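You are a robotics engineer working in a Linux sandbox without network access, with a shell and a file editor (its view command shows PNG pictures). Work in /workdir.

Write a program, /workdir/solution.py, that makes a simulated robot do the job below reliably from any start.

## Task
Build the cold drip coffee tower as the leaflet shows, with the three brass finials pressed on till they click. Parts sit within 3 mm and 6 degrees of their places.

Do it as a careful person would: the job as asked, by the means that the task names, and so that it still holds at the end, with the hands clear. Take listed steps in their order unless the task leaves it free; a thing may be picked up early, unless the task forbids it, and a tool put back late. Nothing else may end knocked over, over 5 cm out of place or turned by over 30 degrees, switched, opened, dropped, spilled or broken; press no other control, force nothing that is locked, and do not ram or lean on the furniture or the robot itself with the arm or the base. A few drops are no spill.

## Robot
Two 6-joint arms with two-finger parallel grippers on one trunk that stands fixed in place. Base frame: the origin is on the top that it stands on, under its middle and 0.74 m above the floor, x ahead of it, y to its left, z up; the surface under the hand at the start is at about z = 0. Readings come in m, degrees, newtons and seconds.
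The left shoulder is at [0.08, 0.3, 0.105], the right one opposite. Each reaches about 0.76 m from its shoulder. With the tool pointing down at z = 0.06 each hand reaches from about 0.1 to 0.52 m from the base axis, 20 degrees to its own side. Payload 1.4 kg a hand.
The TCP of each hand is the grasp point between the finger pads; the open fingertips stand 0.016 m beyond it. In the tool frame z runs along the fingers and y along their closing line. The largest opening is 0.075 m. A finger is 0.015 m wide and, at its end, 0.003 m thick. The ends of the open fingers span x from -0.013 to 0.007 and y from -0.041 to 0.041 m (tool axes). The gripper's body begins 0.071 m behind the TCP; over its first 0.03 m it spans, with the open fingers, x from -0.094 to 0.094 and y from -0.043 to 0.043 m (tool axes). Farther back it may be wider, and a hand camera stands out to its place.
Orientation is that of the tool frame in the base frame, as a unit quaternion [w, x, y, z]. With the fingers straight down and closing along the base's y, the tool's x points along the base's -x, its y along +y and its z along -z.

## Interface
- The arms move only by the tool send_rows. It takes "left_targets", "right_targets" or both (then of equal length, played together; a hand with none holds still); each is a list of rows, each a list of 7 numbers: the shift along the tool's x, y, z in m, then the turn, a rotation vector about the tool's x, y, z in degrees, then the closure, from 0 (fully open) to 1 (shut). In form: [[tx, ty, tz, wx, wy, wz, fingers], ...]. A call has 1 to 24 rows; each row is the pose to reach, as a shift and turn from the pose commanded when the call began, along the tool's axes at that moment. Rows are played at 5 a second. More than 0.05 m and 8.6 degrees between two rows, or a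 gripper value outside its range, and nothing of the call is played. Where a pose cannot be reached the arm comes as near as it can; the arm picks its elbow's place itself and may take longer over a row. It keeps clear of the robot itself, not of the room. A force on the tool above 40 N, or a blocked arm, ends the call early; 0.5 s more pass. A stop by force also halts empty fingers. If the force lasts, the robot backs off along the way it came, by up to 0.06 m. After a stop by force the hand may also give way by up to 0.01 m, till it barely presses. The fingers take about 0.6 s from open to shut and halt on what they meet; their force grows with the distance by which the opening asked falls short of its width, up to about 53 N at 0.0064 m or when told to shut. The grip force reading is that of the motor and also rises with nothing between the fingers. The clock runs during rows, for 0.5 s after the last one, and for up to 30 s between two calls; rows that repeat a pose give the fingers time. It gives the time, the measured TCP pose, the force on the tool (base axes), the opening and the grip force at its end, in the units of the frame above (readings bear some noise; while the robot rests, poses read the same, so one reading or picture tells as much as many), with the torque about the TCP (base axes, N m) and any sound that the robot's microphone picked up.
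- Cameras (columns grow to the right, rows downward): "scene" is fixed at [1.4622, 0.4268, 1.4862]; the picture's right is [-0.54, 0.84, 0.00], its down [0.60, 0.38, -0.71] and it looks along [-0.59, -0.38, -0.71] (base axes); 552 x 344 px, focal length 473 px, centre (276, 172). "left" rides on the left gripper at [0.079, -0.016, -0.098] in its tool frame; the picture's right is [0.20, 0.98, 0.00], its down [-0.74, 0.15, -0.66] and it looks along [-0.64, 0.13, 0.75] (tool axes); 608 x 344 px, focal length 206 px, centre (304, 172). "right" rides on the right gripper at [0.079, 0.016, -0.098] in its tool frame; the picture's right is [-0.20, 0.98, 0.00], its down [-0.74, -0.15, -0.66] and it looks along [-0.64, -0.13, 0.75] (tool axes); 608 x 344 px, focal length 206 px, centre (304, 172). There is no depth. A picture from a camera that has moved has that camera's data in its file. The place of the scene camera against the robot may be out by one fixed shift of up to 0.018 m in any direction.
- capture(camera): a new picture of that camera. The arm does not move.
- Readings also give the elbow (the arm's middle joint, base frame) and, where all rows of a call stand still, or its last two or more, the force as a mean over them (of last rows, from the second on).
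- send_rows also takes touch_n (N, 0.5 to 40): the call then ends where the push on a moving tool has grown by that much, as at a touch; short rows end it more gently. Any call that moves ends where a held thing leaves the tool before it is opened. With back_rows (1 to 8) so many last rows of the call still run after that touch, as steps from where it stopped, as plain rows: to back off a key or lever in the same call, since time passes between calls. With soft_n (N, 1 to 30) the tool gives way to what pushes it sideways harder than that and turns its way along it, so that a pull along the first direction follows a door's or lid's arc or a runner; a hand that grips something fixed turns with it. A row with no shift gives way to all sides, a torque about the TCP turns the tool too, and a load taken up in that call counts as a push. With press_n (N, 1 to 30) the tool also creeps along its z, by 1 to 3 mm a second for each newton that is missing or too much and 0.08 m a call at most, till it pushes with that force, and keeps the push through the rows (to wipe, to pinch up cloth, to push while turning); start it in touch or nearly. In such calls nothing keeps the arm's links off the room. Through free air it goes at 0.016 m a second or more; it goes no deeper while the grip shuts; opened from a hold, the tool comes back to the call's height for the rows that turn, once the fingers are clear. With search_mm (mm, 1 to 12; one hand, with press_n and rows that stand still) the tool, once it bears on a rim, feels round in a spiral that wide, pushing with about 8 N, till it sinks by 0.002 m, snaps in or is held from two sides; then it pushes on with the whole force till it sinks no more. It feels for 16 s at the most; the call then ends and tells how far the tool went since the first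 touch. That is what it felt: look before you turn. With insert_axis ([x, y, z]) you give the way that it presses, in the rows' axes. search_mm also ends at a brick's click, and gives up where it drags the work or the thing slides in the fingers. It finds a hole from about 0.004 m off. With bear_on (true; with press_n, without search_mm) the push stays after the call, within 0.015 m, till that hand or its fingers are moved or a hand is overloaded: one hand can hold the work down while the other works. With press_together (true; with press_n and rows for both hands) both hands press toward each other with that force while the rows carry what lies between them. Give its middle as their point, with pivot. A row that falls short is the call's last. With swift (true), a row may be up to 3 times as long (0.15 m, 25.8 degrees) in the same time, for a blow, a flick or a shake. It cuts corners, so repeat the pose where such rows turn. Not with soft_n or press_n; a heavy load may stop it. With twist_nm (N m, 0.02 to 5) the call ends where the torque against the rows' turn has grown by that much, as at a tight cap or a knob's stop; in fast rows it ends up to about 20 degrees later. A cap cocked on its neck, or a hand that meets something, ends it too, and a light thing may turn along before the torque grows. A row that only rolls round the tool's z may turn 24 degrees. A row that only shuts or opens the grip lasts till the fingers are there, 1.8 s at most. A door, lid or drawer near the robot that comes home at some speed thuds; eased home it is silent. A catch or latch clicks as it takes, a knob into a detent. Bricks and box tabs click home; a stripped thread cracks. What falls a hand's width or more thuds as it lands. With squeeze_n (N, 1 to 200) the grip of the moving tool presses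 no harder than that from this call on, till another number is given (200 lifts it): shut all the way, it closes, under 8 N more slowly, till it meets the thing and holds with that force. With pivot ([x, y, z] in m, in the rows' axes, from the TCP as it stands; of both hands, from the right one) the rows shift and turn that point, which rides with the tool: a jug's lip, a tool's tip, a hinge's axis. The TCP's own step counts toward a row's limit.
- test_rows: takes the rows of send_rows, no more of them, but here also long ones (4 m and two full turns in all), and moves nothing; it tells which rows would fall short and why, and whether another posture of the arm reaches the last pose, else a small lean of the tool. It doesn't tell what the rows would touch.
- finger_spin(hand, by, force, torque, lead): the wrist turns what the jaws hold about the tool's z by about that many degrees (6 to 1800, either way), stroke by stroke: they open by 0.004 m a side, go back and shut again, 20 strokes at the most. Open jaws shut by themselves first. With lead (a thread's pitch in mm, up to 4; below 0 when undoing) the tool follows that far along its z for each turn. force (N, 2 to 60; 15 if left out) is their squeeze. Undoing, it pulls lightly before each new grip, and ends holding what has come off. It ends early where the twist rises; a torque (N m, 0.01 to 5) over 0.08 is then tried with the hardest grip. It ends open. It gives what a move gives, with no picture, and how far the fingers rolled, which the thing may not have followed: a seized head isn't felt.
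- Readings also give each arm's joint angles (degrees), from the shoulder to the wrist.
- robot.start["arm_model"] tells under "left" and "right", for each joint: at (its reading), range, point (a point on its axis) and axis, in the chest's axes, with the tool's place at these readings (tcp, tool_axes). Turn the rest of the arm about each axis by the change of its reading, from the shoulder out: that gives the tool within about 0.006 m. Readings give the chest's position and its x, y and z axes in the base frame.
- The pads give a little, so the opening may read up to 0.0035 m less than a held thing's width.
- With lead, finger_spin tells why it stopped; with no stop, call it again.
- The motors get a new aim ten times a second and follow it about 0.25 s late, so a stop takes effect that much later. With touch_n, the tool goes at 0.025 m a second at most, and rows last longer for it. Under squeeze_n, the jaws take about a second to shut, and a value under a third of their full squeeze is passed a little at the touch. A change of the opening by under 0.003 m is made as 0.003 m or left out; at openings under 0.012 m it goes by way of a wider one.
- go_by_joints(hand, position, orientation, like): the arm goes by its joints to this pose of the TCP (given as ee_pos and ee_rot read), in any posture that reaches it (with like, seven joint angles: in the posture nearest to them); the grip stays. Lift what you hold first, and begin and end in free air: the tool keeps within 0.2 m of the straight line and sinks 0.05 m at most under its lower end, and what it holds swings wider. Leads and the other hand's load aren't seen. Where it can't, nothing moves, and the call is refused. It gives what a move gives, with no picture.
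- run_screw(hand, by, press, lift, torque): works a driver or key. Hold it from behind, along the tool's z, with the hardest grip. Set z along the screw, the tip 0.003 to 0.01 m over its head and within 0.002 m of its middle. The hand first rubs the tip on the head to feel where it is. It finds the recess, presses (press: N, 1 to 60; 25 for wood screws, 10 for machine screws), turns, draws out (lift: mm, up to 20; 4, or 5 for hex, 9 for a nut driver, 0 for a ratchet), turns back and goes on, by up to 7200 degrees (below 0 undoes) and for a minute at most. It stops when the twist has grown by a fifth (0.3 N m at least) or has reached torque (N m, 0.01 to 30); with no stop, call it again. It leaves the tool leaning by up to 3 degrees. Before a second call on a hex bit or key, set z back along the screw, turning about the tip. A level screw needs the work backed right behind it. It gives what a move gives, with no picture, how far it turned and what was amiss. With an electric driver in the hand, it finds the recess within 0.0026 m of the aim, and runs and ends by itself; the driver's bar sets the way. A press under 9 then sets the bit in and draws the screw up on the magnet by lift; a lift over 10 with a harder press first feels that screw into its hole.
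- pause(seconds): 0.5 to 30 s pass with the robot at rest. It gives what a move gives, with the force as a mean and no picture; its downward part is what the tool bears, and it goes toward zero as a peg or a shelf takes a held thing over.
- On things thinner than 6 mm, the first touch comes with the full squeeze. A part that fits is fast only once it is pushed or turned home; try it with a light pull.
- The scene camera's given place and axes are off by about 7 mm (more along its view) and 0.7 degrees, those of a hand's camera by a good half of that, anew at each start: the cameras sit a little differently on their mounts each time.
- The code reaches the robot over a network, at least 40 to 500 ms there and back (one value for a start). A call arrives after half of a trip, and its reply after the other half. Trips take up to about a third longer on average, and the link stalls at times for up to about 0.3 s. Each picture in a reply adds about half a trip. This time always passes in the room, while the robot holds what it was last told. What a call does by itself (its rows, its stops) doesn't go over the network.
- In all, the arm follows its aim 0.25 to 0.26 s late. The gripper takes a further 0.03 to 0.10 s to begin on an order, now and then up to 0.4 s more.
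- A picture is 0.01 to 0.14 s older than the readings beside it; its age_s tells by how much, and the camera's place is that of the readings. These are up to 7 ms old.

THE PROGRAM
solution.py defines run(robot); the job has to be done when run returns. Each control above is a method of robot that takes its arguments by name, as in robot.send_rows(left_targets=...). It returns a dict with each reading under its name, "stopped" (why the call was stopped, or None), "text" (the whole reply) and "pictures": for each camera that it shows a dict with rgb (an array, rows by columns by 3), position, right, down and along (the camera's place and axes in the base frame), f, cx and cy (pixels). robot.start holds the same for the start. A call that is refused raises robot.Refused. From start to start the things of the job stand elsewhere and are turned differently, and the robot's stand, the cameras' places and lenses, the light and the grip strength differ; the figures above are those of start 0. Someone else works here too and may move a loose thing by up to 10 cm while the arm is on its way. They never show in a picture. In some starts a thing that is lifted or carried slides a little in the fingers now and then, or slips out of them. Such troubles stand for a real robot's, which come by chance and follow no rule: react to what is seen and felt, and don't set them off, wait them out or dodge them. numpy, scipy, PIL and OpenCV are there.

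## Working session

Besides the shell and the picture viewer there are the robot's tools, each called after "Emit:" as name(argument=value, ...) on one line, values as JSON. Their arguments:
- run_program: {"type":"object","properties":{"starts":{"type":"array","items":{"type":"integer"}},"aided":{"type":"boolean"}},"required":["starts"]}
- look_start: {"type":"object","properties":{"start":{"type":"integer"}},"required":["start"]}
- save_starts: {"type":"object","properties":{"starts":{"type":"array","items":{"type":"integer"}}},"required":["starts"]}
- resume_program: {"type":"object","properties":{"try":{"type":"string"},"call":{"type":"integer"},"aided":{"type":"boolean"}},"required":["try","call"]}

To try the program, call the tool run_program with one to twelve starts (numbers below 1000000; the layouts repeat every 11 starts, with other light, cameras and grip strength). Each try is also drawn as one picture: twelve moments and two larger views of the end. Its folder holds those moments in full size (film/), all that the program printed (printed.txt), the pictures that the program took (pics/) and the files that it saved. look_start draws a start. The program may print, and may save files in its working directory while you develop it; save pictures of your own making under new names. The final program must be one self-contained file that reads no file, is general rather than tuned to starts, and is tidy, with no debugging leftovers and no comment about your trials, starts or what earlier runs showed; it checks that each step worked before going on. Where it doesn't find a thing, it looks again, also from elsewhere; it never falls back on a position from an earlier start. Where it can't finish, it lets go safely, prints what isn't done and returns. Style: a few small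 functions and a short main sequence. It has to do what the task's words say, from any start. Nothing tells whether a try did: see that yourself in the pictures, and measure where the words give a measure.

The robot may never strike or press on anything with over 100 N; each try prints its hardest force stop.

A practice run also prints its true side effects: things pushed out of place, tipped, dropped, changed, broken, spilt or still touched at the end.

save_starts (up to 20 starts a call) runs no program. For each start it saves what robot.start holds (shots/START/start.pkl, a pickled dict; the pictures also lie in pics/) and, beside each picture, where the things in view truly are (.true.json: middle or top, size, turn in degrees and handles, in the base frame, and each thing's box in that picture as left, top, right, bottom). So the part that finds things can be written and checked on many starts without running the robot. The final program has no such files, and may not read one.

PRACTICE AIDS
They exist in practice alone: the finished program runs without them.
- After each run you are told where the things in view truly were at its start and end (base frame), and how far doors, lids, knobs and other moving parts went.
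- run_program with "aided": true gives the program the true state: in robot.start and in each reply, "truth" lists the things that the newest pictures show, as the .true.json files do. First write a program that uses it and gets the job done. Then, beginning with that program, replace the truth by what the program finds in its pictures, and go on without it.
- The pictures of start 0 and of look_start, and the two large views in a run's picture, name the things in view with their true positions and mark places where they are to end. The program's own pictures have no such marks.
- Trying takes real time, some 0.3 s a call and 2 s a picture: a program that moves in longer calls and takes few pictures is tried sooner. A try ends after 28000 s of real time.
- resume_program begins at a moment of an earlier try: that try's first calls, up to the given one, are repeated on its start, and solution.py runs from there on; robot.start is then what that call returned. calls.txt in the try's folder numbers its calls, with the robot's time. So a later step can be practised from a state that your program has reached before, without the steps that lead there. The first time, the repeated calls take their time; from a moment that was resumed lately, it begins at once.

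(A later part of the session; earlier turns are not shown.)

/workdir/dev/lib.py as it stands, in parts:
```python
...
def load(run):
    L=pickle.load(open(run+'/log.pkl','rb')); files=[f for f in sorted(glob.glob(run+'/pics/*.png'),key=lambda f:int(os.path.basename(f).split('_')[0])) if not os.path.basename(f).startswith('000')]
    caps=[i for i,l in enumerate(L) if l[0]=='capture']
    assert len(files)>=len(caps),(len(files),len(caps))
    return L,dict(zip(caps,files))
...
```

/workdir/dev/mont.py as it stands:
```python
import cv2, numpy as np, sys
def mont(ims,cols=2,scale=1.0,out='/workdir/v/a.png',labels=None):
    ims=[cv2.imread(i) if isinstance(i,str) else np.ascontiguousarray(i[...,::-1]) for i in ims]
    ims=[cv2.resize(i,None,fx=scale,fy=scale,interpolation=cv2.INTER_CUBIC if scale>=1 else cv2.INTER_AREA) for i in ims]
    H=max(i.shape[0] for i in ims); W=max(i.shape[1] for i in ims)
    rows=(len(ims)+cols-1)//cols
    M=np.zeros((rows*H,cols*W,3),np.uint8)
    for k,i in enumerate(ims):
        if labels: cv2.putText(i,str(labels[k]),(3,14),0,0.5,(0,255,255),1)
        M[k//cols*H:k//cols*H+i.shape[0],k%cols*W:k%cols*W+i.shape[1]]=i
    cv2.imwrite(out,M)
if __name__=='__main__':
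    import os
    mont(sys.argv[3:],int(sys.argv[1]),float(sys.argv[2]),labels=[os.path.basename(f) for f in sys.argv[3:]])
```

```bash
cd /workdir && cat src/p5*.py src/p6*.py dev/wrap.py dev/s1.py dev/mk.sh dev/lib.py
```

```text
# ---------------------------------------------------------------- planning

LEVER = np.array([7, 7, 6, 4, 3, 2]) * MM  # about how far a degree of each joint moves the hand


class Scene:
    def __init__(self, robot):
        self.robot, self.belief, self.things = robot, Belief(), []
        self.arms = {hand: Arm(self.belief, hand, robot.start) for hand in MIRROR}
        self.safe_height = 0.27  # above all that may stand where it is not believed to

    def add(self, kind):
        self.things.append(Thing(self.belief, kind))
        return self.things[-1]

    def solids(self):
        """Owner, shape and pose of all that is known to stand in the room."""
        solids = [(thing, thing.shape, thing.pose) for thing in self.things if thing.parent]
        for arm in self.arms.values():
            solids += [(arm, shape, pose) for shape, pose in arm.bodies(arm.links) + [(STAND, MIRROR[arm.hand])]]
            solids.append((arm.fingers, arm.fingers.shape, arm.pose))
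        return solids + [(None, POLE, np.eye(4))]


class Space:
    """The room as one arm meets it, with the given things on its tool and some others left out."""

    def __init__(self, scene, arm, ignore=(), carried=None):
        held = [(thing.shape, inv(arm.pose) @ thing.pose) for thing in (arm.fingers, arm.load) if thing]
        self.arm, self.carried, self.safe_height = arm, carried or held, scene.safe_height
        solids = [solid for solid in scene.solids() if solid[0] not in (arm, arm.fingers, arm.load or arm, *ignore)]
        self.obstacles = [(shape, inv(pose)) for _, shape, pose in solids]
        self.balls = np.array([[*carry(pose, shape.middle[None])[0], shape.radius] for _, shape, pose in solids])

    def gaps(self, joints):
        """For a stack of postures: the gap to the nearest thing (0.03 at most), and that to the table."""
        frames = self.arm.frames(joints)
        bodies = self.arm.bodies(frames) + [(shape, frames[6] @ grip) for shape, grip in self.carried]
        own = [(STAND, MIRROR[self.arm.hand]), (bodies[0][0], inv(bodies[0][1]))]
        gap, height = np.full(len(joints), 0.03), np.full(len(joints), np.inf)
        for number, (shape, pose) in enumerate(bodies):
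            middle = carry(pose, shape.middle[None])
            near = (norm(middle - self.balls[:, :3], axis=2) < self.balls[:, 3] + shape.radius + 0.03).any(0)
            for solid, into in [*itertools.compress(self.obstacles, near), *own * (number > 1)]:
                close = solid.box_distance(carry(into, middle)[:, 0]) < shape.radius + gap
                if close.any():
                    gap[close] = np.minimum(gap[close], solid.distance(carry((into @ pose)[close], shape.dots)).min(1))
            if number > 0:
                height = np.minimum(height, carry(pose, shape.corners)[..., 2].min(1))
        return gap, height

    def ease(self, tools):
        """How easily rows of tool frames are reached: 1 or more is ample, below 0 is impossible."""
        joints = self.arm.reach(tools)
        ease = self.arm.headroom(joints).min(1) / 8
        wrist = (tools @ inv(FLANGE))[..., :2, 3] - (MIRROR[self.arm.hand] @ JOINTS[0][1])[:2, 3]
        ease = np.minimum(ease, (norm(wrist, axis=-1).min(1) - 0.04) / 0.05)
        if (ease > 0).any():
            gap, height = self.gaps(joints[ease > 0].reshape(-1, 6))
            least = np.minimum(gap, np.where(height > 0.001, np.inf, height - 0.001)).reshape(-1, tools.shape[1]).min(1)
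            ease[ease > 0] = np.minimum(ease[ease > 0], least / 0.015)
        return np.minimum(ease, 1) + 0.1 * np.minimum(ease, 2)

    def open_view(self, eye, target, spare):
        """Whether nothing stands between the eye and what lies within spare of the target."""
        line = np.linspace(eye, target + unit(eye - target) * spare, 30)
        near = (norm(line[:, None] - self.balls[:, :3], axis=2) < self.balls[:, 3]).any(0)
        return all(solid.distance(carry(into, line)).min() > 0.004
                   for solid, into in itertools.compress(self.obstacles, near))


def between(start, end, step):
    return np.linspace(start, end, 2 + int(norm((end - start) * LEVER) / step))


def route(space, start, goal):
    """Postures to pass through, well clear of things and, away from the ends, above all loose parts."""
    ends = np.array([start, goal])
    (end_gaps, end_heights), end_places = space.gaps(ends), space.arm.frames(ends)[6][:, :2, 3]

    def free_part(line):
        gap, height = space.gaps(line)
        away = norm((line[:, None] - ends) * LEVER, axis=2)
        aside = norm(space.arm.frames(line)[6][:, None, :2, 3] - end_places, axis=2)
        free = ((gap > np.minimum(0.027 * care, (end_gaps + 0.2 * care * away).min(1) - 0.001))
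                & (height > np.minimum(space.safe_height, (end_heights + 0.7 * care * aside).min(1) - 0.003)))
        return line[:len(line) if free.all() else free.argmin()]

    def passable(first, last):
        line = between(first, last, 0.015)
        return len(free_part(line[1::4])) == len(line[1::4]) and len(free_part(line)) == len(line)

    for care in (1, 0.6, 0.3):
        path = [start, goal] if passable(start, goal) else grow_trees(free_part, ends)
        if path:
            break
    else:
        raise Trouble('no free way for the arm')
    for _ in range(40 * (len(path) > 2)):
        first, last = np.sort(RANDOM.choice(len(path) - 1, 2, replace=len(path) < 3))
        cut = [path[i] + (path[i + 1] - path[i]) * np.clip(RANDOM.uniform(-0.4, 1.4), 0, 1) for i in (first, last)]
        if first < last and passable(*cut):
            path = path[:first + 1] + cut + path[last + 1:]
            path = path[:1] + [joints for before, joints in zip(path, path[1:]) if norm(joints - before) > 1e-6]
    return path


def grow_trees(free_part, ends):
    """Grows a random tree from each end until the two meet; each node is the path that leads to it."""
    low = np.maximum(ends.min(0) - [35, 50, 60, 40, 25, 25], LIMITS[0] + 8)
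    high = np.minimum(ends.max(0) + [35, 15, 25, 30, 25, 25], LIMITS[1] - 5)
    trees = [[[ends[0]]], [[ends[1]]]]
    for attempt in range(250):
        aim = RANDOM.uniform(low, high)
        for side, length in ((attempt % 2, 12), (1 - attempt % 2, None)):
            nearest = min(trees[side], key=lambda path: norm((path[-1] - aim) * LEVER))
            line = between(nearest[-1], aim, 0.015)[1:]
            reached = free_part(line[:length])
            if not len(reached):
                break
            trees[side].append(nearest + [reached[-1]])
            if length is None and len(reached) == len(line):
                return trees[0][-1] + trees[1][-1][-2::-1]
            aim = reached[-1]
    return None


def viewpoint(scene, arm, target, distance, slope, across=None, spare=0.04):
    """A posture from which the camera sees the target from about that far and at about that slope.

    The line of sight is square to the direction across, if one is given.
    """
    low, high = np.array([[-120, -70, 25, -70, 20, -110], [150, 70, 155, 84, 160, 110]])
    space, joints, best = Space(scene, arm), RANDOM.uniform(low, high, (20000, 6)), None
    for scatter in (15, 10, 6, 3):
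        tools = arm.frames(joints)[6]
        cameras = tools @ inv(arm.pose) @ arm.camera.pose
        sight = target - cameras[:, :3, 3]
        right, down, ahead = np.einsum('ni,nij->jn', unit(sight), cameras[:, :3, :3])
        off_centre = np.hypot(right / 0.75, (down + 0.3) / 0.3) + 9 * (ahead < 0)
        sunk = scene.safe_height + 0.03 - np.minimum(tools[:, 2, 3], cameras[:, 2, 3])
        cost = (2 * abs(np.log(norm(sight, axis=1) / distance)) + off_centre ** 2 + 30 * np.maximum(sunk, 0)
                + abs(np.degrees(np.arcsin(-unit(sight)[:, 2])) - slope) / 25
                + 0.6 * norm((joints - arm.true_joints) * LEVER, axis=1))
        if across is not None:
            cost += 1.5 * (unit(sight[:, :2]) @ unit(across[:2])) ** 2
        order = np.argsort(cost)[:200]
        gap, height = space.gaps(joints[order])
        order = order[gap >= 0.03]
        seeing = (index for index in order[(height[gap >= 0.03] > scene.safe_height) & (off_centre[order] < 0.9)]
                  if space.open_view(cameras[index, :3, 3], target, spare))
        seeing = list(itertools.islice(seeing, 12))
        best = joints[seeing[0]] if seeing else best
        seeds = joints[seeing if len(seeing) == 12 or not len(order) else np.r_[seeing, order].astype(int)]
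        seeds = seeds if len(seeds) else joints
        joints = np.clip(np.r_[seeds[:12], RANDOM.choice(seeds, 4000) + RANDOM.normal(0, scatter, (4000, 6))], low, high)
    if best is None:
        raise Trouble('no place to look from')
    return best


# ---------------------------------------------------------------- moving

BACKLASH = np.array([0.25, 0.35, 0.35, 0.35, 0.25, 0.25])  # command that friction swallows when a joint reverses
FULL_OPENING = 0.075


class Slipped(Trouble):
    """The part has left the fingers."""


def send(scene, arm, commands, **options):
    """Plays a list of joint commands as rows."""
    for first in range(0, len(commands), 24):
        batch, origin = np.array(commands[first:first + 24]), inv(forward(arm.hand, arm.command)[6])
        twists = [to_twist(origin @ tool) for tool in forward(arm.hand, batch)[6]]
        rows = [[*twist[:3].tolist(), *np.degrees(twist[3:]).tolist(), arm.closure] for twist in twists]
        reply = scene.robot.send_rows(**{arm.hand + '_targets': rows}, **options)
        for step in np.diff([arm.command, *batch], axis=0):
            arm.way = np.where(abs(step) > 0.02, np.sign(step), arm.way)
        for each in scene.arms.values():
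            each.read(reply)
        arm.command = arm.joints if reply['stopped'] else batch[-1]
        if reply['stopped']:
            raise (Slipped if arm.load and arm.opening < 0.5 * arm.width else Trouble)(reply['stopped'])
    return reply


def travel(scene, arm, goal):
    """Takes the arm to a posture by a free way, slowly near both ends."""
    path = route(Space(scene, arm), arm.true_joints, goal)
    fine = np.concatenate([between(start, end, 0.002)[1:] for start, end in zip(path, path[1:])])
    tools = forward(arm.hand, fine)[6]
    spin = np.degrees(Rotation.from_matrix((inv(tools[:-1]) @ tools[1:])[:, :3, :3]).magnitude())
    step = np.r_[0, np.maximum.reduce([norm(np.diff(tools[:, :3, 3], axis=0), axis=1), spin * 0.006,
                                       abs(np.diff(fine, axis=0)).max(1) * 0.004])]
    pace = np.minimum(0.01 + 0.3 * np.minimum(step.cumsum(), step.sum() - step.cumsum()), 0.036)
    rows = np.flatnonzero(np.diff(np.floor((step / pace).cumsum())))
    lag = arm.command - arm.joints - arm.way * BACKLASH / 2
    send(scene, arm, [arm.reading_for(fine[row]) + lag * (1 - row / len(fine)) for row in [*rows, len(fine) - 1]])


def glide(scene, arm, tool, pace=0.008):
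    """Moves the tool straight to a frame near by, allowing for the joints' friction."""
    twist = to_twist(inv(arm.pose) @ tool)
    count = 1 + int(max(norm(twist[:3]), 0.15 * norm(twist[3:])) / pace)
    line = arm.reach(np.array([arm.pose @ from_twist(twist * (row + 1) / count) for row in range(count)]))
    if np.isnan(line).any() or abs(np.diff([arm.true_joints, *line], axis=0)).max() > 25:
        raise Trouble('out of reach')
    change = line - arm.true_joints
    reverses = (abs(change[-1]) > 0.12) & (np.sign(change[-1]) != arm.way)
    commands = arm.command + change + reverses * np.sign(change[-1]) * BACKLASH
    return send(scene, arm, np.clip(commands, LIMITS[0] + 0.1, LIMITS[1] - 0.1))


def settle(scene, arm, tool, within=0.0007):
    """Glides to a frame until the readings agree with it."""
    for _ in range(4):
        if apart(arm.pose, tool) < within:
            break
        glide(scene, arm, tool)


def apart(frame, other):
    twist = to_twist(inv(frame) @ other)
    return max(norm(twist[:3]), 0.07 * norm(twist[3:]))


def set_jaws(scene, arm, opening, **options):
    arm.closure = float(np.clip(1 - opening / FULL_OPENING, 0, 1))
    send(scene, arm, [arm.command] * 2, **options)


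def look(scene, arm):
    return View(scene, arm, scene.robot.capture(camera=arm.hand)['pictures'][arm.hand])




# ======== development wrapper
import pickle as _pickle, time as _time, os as _os, traceback as _tb, sys as _sys
np.set_printoptions(precision=4, suppress=True, linewidth=200)
DEV = {'n': 0, 'log': [], 'scene': None, 'truth': None, 't0': _time.time(), 'snap': True, 'time_s': 0, 'fits': []}
class _Proxy:
    def __init__(s, robot):
        s.robot, s.start, s.Refused = robot, robot.start, robot.Refused
        DEV['truth'] = robot.start.get('truth'); DEV['log'].append(('start', {}, robot.start))
    def __getattr__(s, name):
        def call(**kw):
            r = getattr(s.robot, name)(**kw); DEV['n'] += 1
            DEV['time_s'] = r.get('time_s', DEV['time_s'])
            if r.get('truth'): DEV['truth'] = r['truth']
            q = dict(r); q['pictures'] = {c: {k: v for k, v in p.items() if k != 'rgb'} for c, p in (r.get('pictures') or {}).items()}
            DEV['log'].append((name, kw, q))
            if r.get('stopped'): say('STOPPED', r['stopped'])
            for line in r.get('text', '').split('\n'):
                if 'sound' in line.lower() or 'click' in line or 'thud' in line or 'short' in line: say('TEXT', line)
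            return r
        return call
def say(*a): print(f"[{DEV['n']} {DEV['time_s']:.0f}s {_time.time()-DEV['t0']:.0f}r]", *a)
def _state(scene):
    own = [t for a in scene.arms.values() for t in (a.camera, a.fingers)]
    objs = [scene.belief] + list(scene.arms.values()) + own + scene.things
    ref = lambda v: ('@', objs.index(v)) if isinstance(v, (Thing, Arm, Belief)) else v
    dump = lambda o: {k: ref(v) for k, v in o.__dict__.items() if k not in ('shape', 'cached', 'robot', 'arms', 'things')}
    return [dump(o) for o in objs + [scene]]
def _restore(state, robot=None):
    scene = Scene.__new__(Scene)
    objs = [Belief.__new__(Belief)] + [Arm.__new__(Arm) for _ in range(2)] + [Thing.__new__(Thing) for _ in range(len(state) - 4)]
    for o, d in zip(objs + [scene], state):
        o.__dict__.update({k: objs[v[1]] if isinstance(v, tuple) and len(v) == 2 and isinstance(v[0], str) and v[0] == '@' else v for k, v in d.items()})
    for t in objs[3:]: t.shape = SHAPES.get(t.kind)
    for a in objs[1:3]: a.cached = (None, None); a.fingers.shape = jaws(round(a.opening, 4))
    scene.robot, scene.arms, scene.things = robot, {a.hand: a for a in objs[1:3]}, objs[7:]
    scene.belief.cov = scene.belief.cov.astype(float)
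    return scene
def snapshot(scene, name):
    _os.makedirs('snap', exist_ok=True); _pickle.dump(_state(scene), open(f'snap/{name}.pkl', 'wb'))
_look = look
def look(scene, arm):
    view = _look(scene, arm); DEV['scene'] = scene
    if DEV['snap']: snapshot(scene, f"{DEV['n']:03d}_{arm.hand}")
    return view
def truths():
    T = DEV['truth'] or []; return T['things'] if isinstance(T, dict) else T
def finish():
    _pickle.dump(DEV['log'], open('log.pkl', 'wb'))
def run(robot):
    robot=_Proxy(robot); scene=Scene(robot)
    try:
        for hand,arm in scene.arms.items():
            v=View(scene,arm,robot.start['pictures'][hand]); say(hand,v.fit(arm.fingers),scene.belief.mean[arm.camera.slot])
        for hand,spots in (('right',[(0.28,-0.28),(0.3,-0.45),(0.22,-0.62),(0.05,-0.55),(0.18,-0.35),(0.36,-0.1),(0.2,-0.05),(0.0,-0.17)]),('left',[(0.36,0.1),(0.3,-0.1),(0.14,0.08)])):
            arm=scene.arms[hand]
            for x,y in spots:
                q=viewpoint(scene,arm,np.array([x,y,0.]),0.4,70,spare=0.06)
                say(hand,x,y,q)
                if q is None: continue
                travel(scene,arm,q); look(scene,arm); say(arm.command-arm.joints,arm.camera.pose[:3,3],arm.camera.pose[:3,2])
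            if hand=='right':
                travel(scene,arm,np.array([-20,-25,65,80,90,0.]))
    finally: finish()
#!/bin/bash
cd /workdir; cat src/p*.py dev/wrap.py "$@" > solution.py; python3 -m py_compile solution.py
import sys, os, glob, pickle, time
sys.path.insert(0,'/workdir/dev'); os.chdir('/workdir')
for _f in sorted(glob.glob('/workdir/src/p*.py')): exec(compile(open(_f).read(),_f,'exec'))
np.set_printoptions(precision=4,suppress=True,linewidth=200)
from mont import mont
def overlay(view,things,S=2,crop=None,gamma=0.8,marks=True):
    im=cv2.resize((255*(view.picture['rgb']/255.)**gamma).astype(np.uint8),None,fx=S,fy=S,interpolation=cv2.INTER_CUBIC)
    for t in things:
        if not t.parent: continue
        P,uv,n,m,room=view.contour(t)
        if not len(P): continue
        off,b=view.edges(uv,n,m,room,1.5)
        for p,o,bb in zip(uv,off,b):
            c=(0,255,0) if abs(o)<0.8 and bb>0.35 else (255,0,0)
            cv2.circle(im,tuple((((p+0.5)*S-0.5)*16).astype(int).tolist()),int(16*(0.6 if S<3 else 1)),c,-1,cv2.LINE_AA,4)
    if crop is not None: x0,y0,x1,y1=[int(v*S) for v in crop]; im=im[max(y0,0):y1,max(x0,0):x1]
    return im
KIND={'tower base':'base','tower shelf':'shelf','drip dish':'drip dish','small carafe':'carafe','white funnel':'funnel','pale post':'pale post','dark post':'dark post','coffee cylinder':'coffee cylinder','steel filter':'filter','red spreader':'spreader','water globe':'globe','globe lid':'lid','drip needle':'needle','brass finial':'finial'}
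def truth_pose(t):
    k=KIND.get(t['name'])
    if k is None: return None,None
    c=np.array(t['centre']); T=shift(c[0],c[1],t['foot_top_z'][0])
    if k in('base','shelf'): T=T@turn('z',t['yaw']+90)@shift(x=-0.01675)
    return k,T
def tlist(r):
    T=r['truth']; return T['things'] if isinstance(T,dict) else T
def replay(run):
    """yields (index, merged reply, hand, picture) for captures; calls on_read for moves"""
    L=pickle.load(open(run+'/log.pkl','rb')); return L
exec(open('/workdir/dev/wrap.py').read()); look=_look
class Still:
    def __init__(s,start): s.start=start
def load(run):
    L=pickle.load(open(run+'/log.pkl','rb')); files=[f for f in sorted(glob.glob(run+'/pics/*.png'),key=lambda f:int(os.path.basename(f).split('_')[0])) if not os.path.basename(f).startswith('000')]
    caps=[i for i,l in enumerate(L) if l[0]=='capture']
    assert len(files)>=len(caps),(len(files),len(caps))
    return L,dict(zip(caps,files))
def picture(L,files,i):
    h=L[i][1]['camera']; return dict(L[i][2]['pictures'][h],rgb=cv2.imread(files[i])[...,::-1].copy())
def views(run,scene=None):
    L,files=load(run); sc=scene or Scene(Still(L[0][2]))
    for h,a in sc.arms.items(): View(sc,a,L[0][2]['pictures'][h]).fit(a.fingers)
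    yield sc
    for i,(name,kw,r) in enumerate(L):
        if i and 'right_ee_pos' in r:
            for a in sc.arms.values(): a.read(r)
        if name=='capture': yield View(sc,sc.arms[kw['camera']],picture(L,files,i))
def all_truth(run):
    L=pickle.load(open(run+'/log.pkl','rb')); T={}
    for _,_,r in L:
        if r.get('truth'):
            for t in tlist(r): T.setdefault((t['name'],tuple(t['centre'])),t)
    return list(T.values())
_runs={}
def snap(run,i):
    if run not in _runs: _runs[run]=load(run)
    L,files=_runs[run]; h=L[i][1]['camera']; sc=_restore(pickle.load(open(f'{run}/snap/{i:03d}_{h}.pkl','rb')))
    return View(sc,sc.arms[h],picture(L,files,i))
```

View /workdir/start0/pics/000_scene.png

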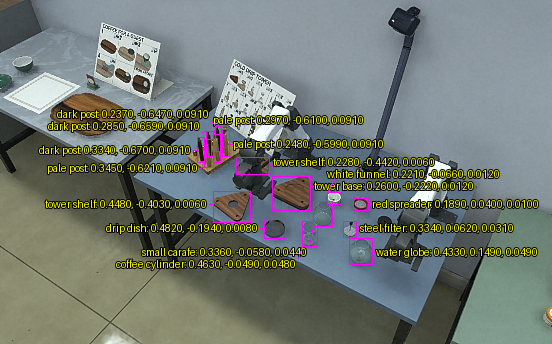

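```bash
cd /workdir && cat dev/t8.py dev/t3.py dev/mont.py dev/fake.py; ls runs; ls runs/009_start0 runs/009_start0/pics | head -50; python3 -c "
import json;d=json.load(open('shots/0/pics/000_scene.true.json'));print(str(d)[:1500])"
```

```text
from lib import *
def truth_scene(run):
    g=views(run); sc=next(g); T=all_truth(run)
    for t in T:
        k,P=truth_pose(t); sc.add(k).put(sc.belief,P,spread(0.4,0,0,0.4 if k in('base','shelf') else 0))
    pale=[t for t in T if t['name']=='pale post']; dark=[t for t in T if t['name']=='dark post']
    R=shift(*np.mean([t['centre'][:2] for t in dark],0),0)@turn('z',pale[0]['yaw']-90)
    sc.rack=sc.add('rack'); sc.rack.put(sc.belief,R@shift(x=-0.024),spread(3,0,0,0.5)); sc.R=R
    for x in(-0.05,0,0.05): sc.add('finial').put(sc.belief,R@shift(x,-0.05,0.022),spread(2,0,0,0))
    if not any(t.kind=='needle' for t in sc.things): sc.add('needle').put(sc.belief,R@shift(-0.098,0,0.004),spread(0.5,0,2,0))
    return sc,g
if __name__=='__main__':
    data=collections.defaultdict(list); crops=collections.defaultdict(list)
    for s in range(11):
        sc,g=truth_scene(f'runs/009_start{s}')
        for v in g:
            res={}
            for t in sorted(sc.things,key=lambda t:t.kind not in('base','shelf')):
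                if t.kind in('base','shelf','spreader','funnel','lid','rack'): res[t.kind]=v.fit(t)
            px=np.mgrid[4:604:2,4:340:2].reshape(2,-1).T.astype(float); best=np.full(len(px),np.inf); lab=np.full(len(px),-1); names=[]
            for owner,piece,d in v.hits(px,sc.solids()):
                k=d<best; best[k]=d[k]; names.append((getattr(owner,'kind',None),piece.material)); lab[k]=len(names)-1
            lab=lab.reshape(300,168).astype(np.float32); ok=(cv2.erode(lab,np.ones((3,3)))==cv2.dilate(lab,np.ones((3,3)))).ravel(); lab=lab.ravel().astype(int)
            col=sample(v.colour,px)
            for i,nm in enumerate(names):
                if nm[0] and (ok&(lab==i)).any(): data[nm].append(col[ok&(lab==i)][::3])
            g2=np.mgrid[0.15:0.35:0.01,-0.6:0.2:0.01,0:1].reshape(3,-1).T; p,d=v.project(g2); p=p[v.within(p,d)]
            if len(p):
                free=np.all([np.isinf(d) for _,_,d in v.hits(p,sc.solids())],0); data[('table','table')].append(sample(v.colour,p[free]))
            for t in sc.things:
                c=v.contour(t)
                if len(c[0])>25 and s in(0,3,7) and t.kind in('rack','drip dish','carafe','globe','coffee cylinder','filter'):
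                    m=(c[1].min(0)+c[1].max(0))/2; r=65 if t.kind=='rack' else 40
                    if min(m)>r and m[0]<608-r: crops[t.kind].append(cv2.resize(overlay(v,[t]+([x for x in sc.things if x.kind in('finial','needle','pale post','dark post')] if t.kind=='rack' else []),4,(m[0]-r,m[1]-r,m[0]+r,m[1]+r)),(300,300),interpolation=cv2.INTER_AREA))
    for k in sorted(data):
        d=np.concatenate(data[k]); print(k,len(d),*[np.percentile(d[:,j],[5,25,50,75,95]).round(2) for j in range(3)])
    mont([i for k in crops for i in crops[k][::2][:5]],6,1)
from lib import *
from scipy.optimize import least_squares
def poly_dist(uv,e):
    h=uv[cv2.convexHull(uv.astype(np.float32),returnPoints=False)[:,0]]
    d=np.roll(h,-1,0)-h; n=unit(np.c_[d[:,1],-d[:,0]]); n*=np.sign(((h-h.mean(0))*n).sum(1))[:,None]
    return ((e[:,None]-h[None])*n[None]).sum(2).max(1)
# sections: x0,x1,yin,yout,z
P0=np.array([[-5.5,4.7,0,3,16],[-13,4.7,0,3,8],[-23,5,0,6.8,-7],[-54,5.5,3,22.5,-48],[-72,5.5,3.5,24.5,-57]],float)
SG=np.array([[3,3,.01,1,.01],[4,3,.01,.5,3],[6,3,.1,1,1],[10,3,2,3,3],[10,1,2,3,3]],float)
def pts(P,side):
    B=[np.array(list(itertools.product((x0,x1),(side*yi,side*yo),(z,))))*MM for x0,x1,yi,yo,z in P]
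    return [np.concatenate(B[:3]),np.concatenate(B[2:])]
sets=[]
for s in range(11):
    st=pickle.load(open(f'shots/{s}/start.pkl','rb'))
    for h in MIRROR: sets.append((h,st,[(st,st['pictures'][h])]))
for run,h,sl,k in [('runs/005_start0','right',slice(-4,None),0),('runs/005_start4','right',slice(-4,None),8),('runs/005_start8','right',slice(-4,None),16),('runs/008_start0','left',slice(0,5),1)]:
    L=replay(run); C=[]
    for name,kw,r,*_ in L:
        if 'right_ee_pos' in r: last=r
        if name=='capture': C.append((last,r['pictures'][h]))
    sets[k][2].extend([c for c in C[sl] if c[0][h+'_opening']>0.005])
P=P0.copy()
for it in range(4):
    for side in(-1,1): FINGERS[side]=Shape([Piece('hand',p) for p in pts(P,side)])
    data=[]; ims=[]
    for h,st,C in sets:
        sc=Scene(st); arm=sc.arms[h]; obs=[]; View(sc,arm,st['pictures'][h])
        for r,pic in C:
            arm.read(r); v=View(sc,arm,pic); both=Thing(sc.belief,'f',Shape([Piece('hand',p+[0,side*arm.opening/2,0]) for side in(-1,1) for p in pts(P,side)]))
            both.put(arm,arm.pose,np.zeros(6)); fs=arm.fingers; arm.fingers={0:both}
            sh=v.fit(both,need=0.1)
            _,uv,n,m,room=v.contour(both,2); off,b=v.edges(uv,n,m,room,3 if it<2 else 1.5); e=(uv+off[:,None]*n)[b>0.5]
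            cam=inv(arm.pose)@arm.camera.pose
            D=np.array([abs(poly_dist(v.project(carry(arm.pose,p.corners))[0],uv[b>0.5])) for p in both.shape.pieces]).argmin(0)
            obs.append((arm.opening,e,D)); 
            if it==3 and (len(C)>1 and len(ims)<5 or len(C)==1 and len(ims)in(7,8,9) or len(ims) in (5,6) and h=='left'): ims.append(overlay(v,[both],3,(150,115,470,290)))
            arm.fingers=fs
        pic=st['pictures'][h]; G=np.eye(4); G[:3,:3]=Rotation.from_matrix(np.stack([pic['right'],pic['down'],pic['along']],1)).as_matrix(); G[:3,3]=pic['position']
        T=np.eye(4); T[:3,:3]=Rotation.from_quat(st[h+'_ee_rot'],scalar_first=True).as_matrix(); T[:3,3]=st[h+'_ee_pos']; G=inv(T)@G
        data.append((G,pic['f'],obs,to_twist(inv(G)@cam),h))
    SM=np.r_[[0.003]*3,[0.005]*3,0.007,0.7,0.7]
    def one(P,d,m):
        G,f,obs=d[:3]; C=inv(G@from_twist(m[:6])); out=[]
        for op,e,D in obs:
            for k,p in enumerate([p+[0,side*op/2,0] for side in(-1,1) for p in pts(P,side)]):
                X=carry(C,p); out.append(poly_dist(X[:,:2]/X[:,2:]*f*(1+m[6])+[303.5,171.5]+m[7:],e[D==k]))
        return np.concatenate(out)
    z=((P-P0)/SG).ravel(); M=[np.r_[d[3],0,0,0]/SM for d in data]
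    for gn in range(4):
        H=np.eye(25); g=z.copy(); keep=[]; al=[]
        for d,m in zip(data,M):
            f=lambda x:one(P0+SG*x[:25].reshape(5,5),d,x[25:]*SM); x=np.r_[z,m]; r=f(x); J=np.stack([(f(x+1e-3*e)-r)/1e-3 for e in np.eye(34)],1)
            w=1/(1+(r/0.5)**2)/1.0; A=J.T@(J*w[:,None]); bb=J.T@(w*r); Di=inv(A[25:,25:]+np.eye(9)); b2=bb[25:]+m
            H+=A[:25,:25]-A[:25,25:]@Di@A[25:,:25]; g+=bb[:25]-A[:25,25:]@Di@b2; keep.append((Di,A[25:,:25],b2)); al.append(r)
        dz=-np.linalg.solve(H,g); z+=dz; M=[m-Di@(b2+B@dz) for m,(Di,B,b2) in zip(M,keep)]
    P=P0+SG*z.reshape(5,5); print(P.round(2),np.median(abs(np.concatenate(al))))
print(SG*np.sqrt(np.diag(inv(H))).reshape(5,5))
A=np.array([np.r_[(MIRROR[d[4]]@d[0]@from_twist((m*SM)[:6]))[:3,3]*1000,np.degrees((m*SM)[3:6]),(m*SM)[6:],(MIRROR[d[4]]@d[0])[:3,3]*1000] for d,m in zip(data,M)]); print(A[[0,8,16]].round(3)); print(A.mean(0),A.std(0))
mont(ims[:4],2,1.0)
import cv2, numpy as np, sys
def mont(ims,cols=2,scale=1.0,out='/workdir/v/a.png',labels=None):
    ims=[cv2.imread(i) if isinstance(i,str) else np.ascontiguousarray(i[...,::-1]) for i in ims]
    ims=[cv2.resize(i,None,fx=scale,fy=scale,interpolation=cv2.INTER_CUBIC if scale>=1 else cv2.INTER_AREA) for i in ims]
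    H=max(i.shape[0] for i in ims); W=max(i.shape[1] for i in ims)
    rows=(len(ims)+cols-1)//cols
    M=np.zeros((rows*H,cols*W,3),np.uint8)
    for k,i in enumerate(ims):
        if labels: cv2.putText(i,str(labels[k]),(3,14),0,0.5,(0,255,255),1)
        M[k//cols*H:k//cols*H+i.shape[0],k%cols*W:k%cols*W+i.shape[1]]=i
    cv2.imwrite(out,M)
if __name__=='__main__':
    import os
    mont(sys.argv[3:],int(sys.argv[1]),float(sys.argv[2]),labels=[os.path.basename(f) for f in sys.argv[3:]])
"""kinematic dry run of solution.py without vision"""
import sys,pickle,numpy as np,os,time
os.chdir('/tmp'); t=time.time(); exec(open('/workdir/solution.py').read()); print('load',time.time()-t)
class Fake:
    Refused=Exception
    def __init__(s,n):
        s.start=pickle.load(open(f'/workdir/shots/{n}/start.pkl','rb')); s.r=dict(s.start); s.T={h:forward(h,np.array(s.r[h+'_joint angles'])[[0,1,3,4,5,6]])[6] for h in MIRROR}
    def send_rows(s,**kw):
        for h in MIRROR:
            if h+'_targets' in kw:
                rows=np.array(kw[h+'_targets']); F=[np.eye(4)]+[from_twist(np.r_[r[:3],np.radians(r[3:6])]) for r in rows]
                for a,b in zip(F,F[1:]):
                    w=to_twist(inv(a)@b); assert norm(w[:3])<=0.05 and norm(w[3:])<=np.radians(8.6),w
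                s.T[h]=s.T[h]@F[-1]; q=inverse(h,s.T[h]); s.r[h+'_joint angles']=np.insert(q,2,0); s.r[h+'_opening']=0.075*(1-rows[-1,6])
        return dict(s.r,stopped=None,pictures={})
    def capture(s,camera): return {'pictures':s.start['pictures']}
if __name__=='__main__': DEV['snap']=False; run(Fake(int(sys.argv[1])))
002_start4
003_start3
004_start0
005_start0
005_start4
005_start8
006_start4
007_start4
008_start0
009_start0
009_start1
009_start10
009_start2
009_start3
009_start4
009_start5
009_start6
009_start7
009_start8
009_start9
runs/009_start0:
calls.txt
film
film.png
log.pkl
pics
printed.txt
snap
solution.py

runs/009_start0/pics:
000_left.json
000_left.png
000_right.json
000_right.png
000_scene.json
000_scene.png
002_right.json
002_right.png
005_right.json
005_right.png
007_right.json
007_right.png
010_right.json
010_right.png
013_right.json
013_right.png
015_right.json
015_right.png
018_right.json
018_right.png
020_right.json
020_right.png
024_left.json
024_left.png
027_left.json
027_left.png
029_left.json
029_left.png
{'time_s': 0.0, 'things': [{'name': 'tower base', 'centre': [0.26, -0.222, 0.012], 'size': [0.173, 0.157, 0.024], 'yaw': 88.0, 'tilt': 0, 'foot_top_z': [0.0, 0.024], 'box': [272, 176, 310, 210]}, {'name': 'drip dish', 'centre': [0.482, -0.194, 0.008], 'size': [0.081, 0.081, 0.016], 'yaw': 124.0, 'tilt': 0, 'foot_top_z': [0.0, 0.016], 'box': [264, 219, 285, 238]}, {'name': 'small carafe', 'centre': [0.336, -0.058, 0.044], 'size': [0.07, 0.07, 0.088], 'yaw': 60.0, 'tilt': 0, 'foot_top_z': [0.0, 0.088], 'box': [313, 201, 332, 226]}, {'name': 'white funnel', 'centre': [0.221, -0.066, 0.012], 'size': [0.052, 0.052, 0.024], 'yaw': 111.0, 'tilt': 0, 'foot_top_z': [0.0, 0.024], 'box': [327, 192, 341, 204]}, {'name': 'pale post', 'centre': [0.345,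 -0.621, 0.091], 'size': [0.018, 0.018, 0.165], 'yaw': 77.0, 'tilt': 0, 'foot_top_z': [0.008, 0.173], 'box': [204, 139, 211, 167]}, {'name': 'dark post', 'centre': [0.334, -0.67, 0.091], 'size': [0.018, 0.018, 0.137], 'yaw': 77.0, 'tilt': 0, 'foot_top_z': [0.022, 0.159], 'box': [197, 137, 204, 162]}, {'name': 'pale post', 'centre': [0.297, -0.61, 0.091], 'size': [0.018, 0.018, 0.165], 'yaw': 77.0, 'tilt': 0, 'foot_top_z': [0.008, 0.173], 'box': [213, 134, 220, 162]}, {'name': 'dark post', 'centre': [0.285, -0.659, 0.091], 'size': [0.018, 0.018, 0.137], 'yaw': 77.0, 'tilt': 0, 'foot_top_z': [0.022, 0.159], 'box': [206, 131, 213, 156]}, {'name': 'pale post', 'centre': [0.248, -0.599, 0.091], 'size': [0.018, 0.018, 0.165], 'yaw': 77.0, 'tilt': 0
```

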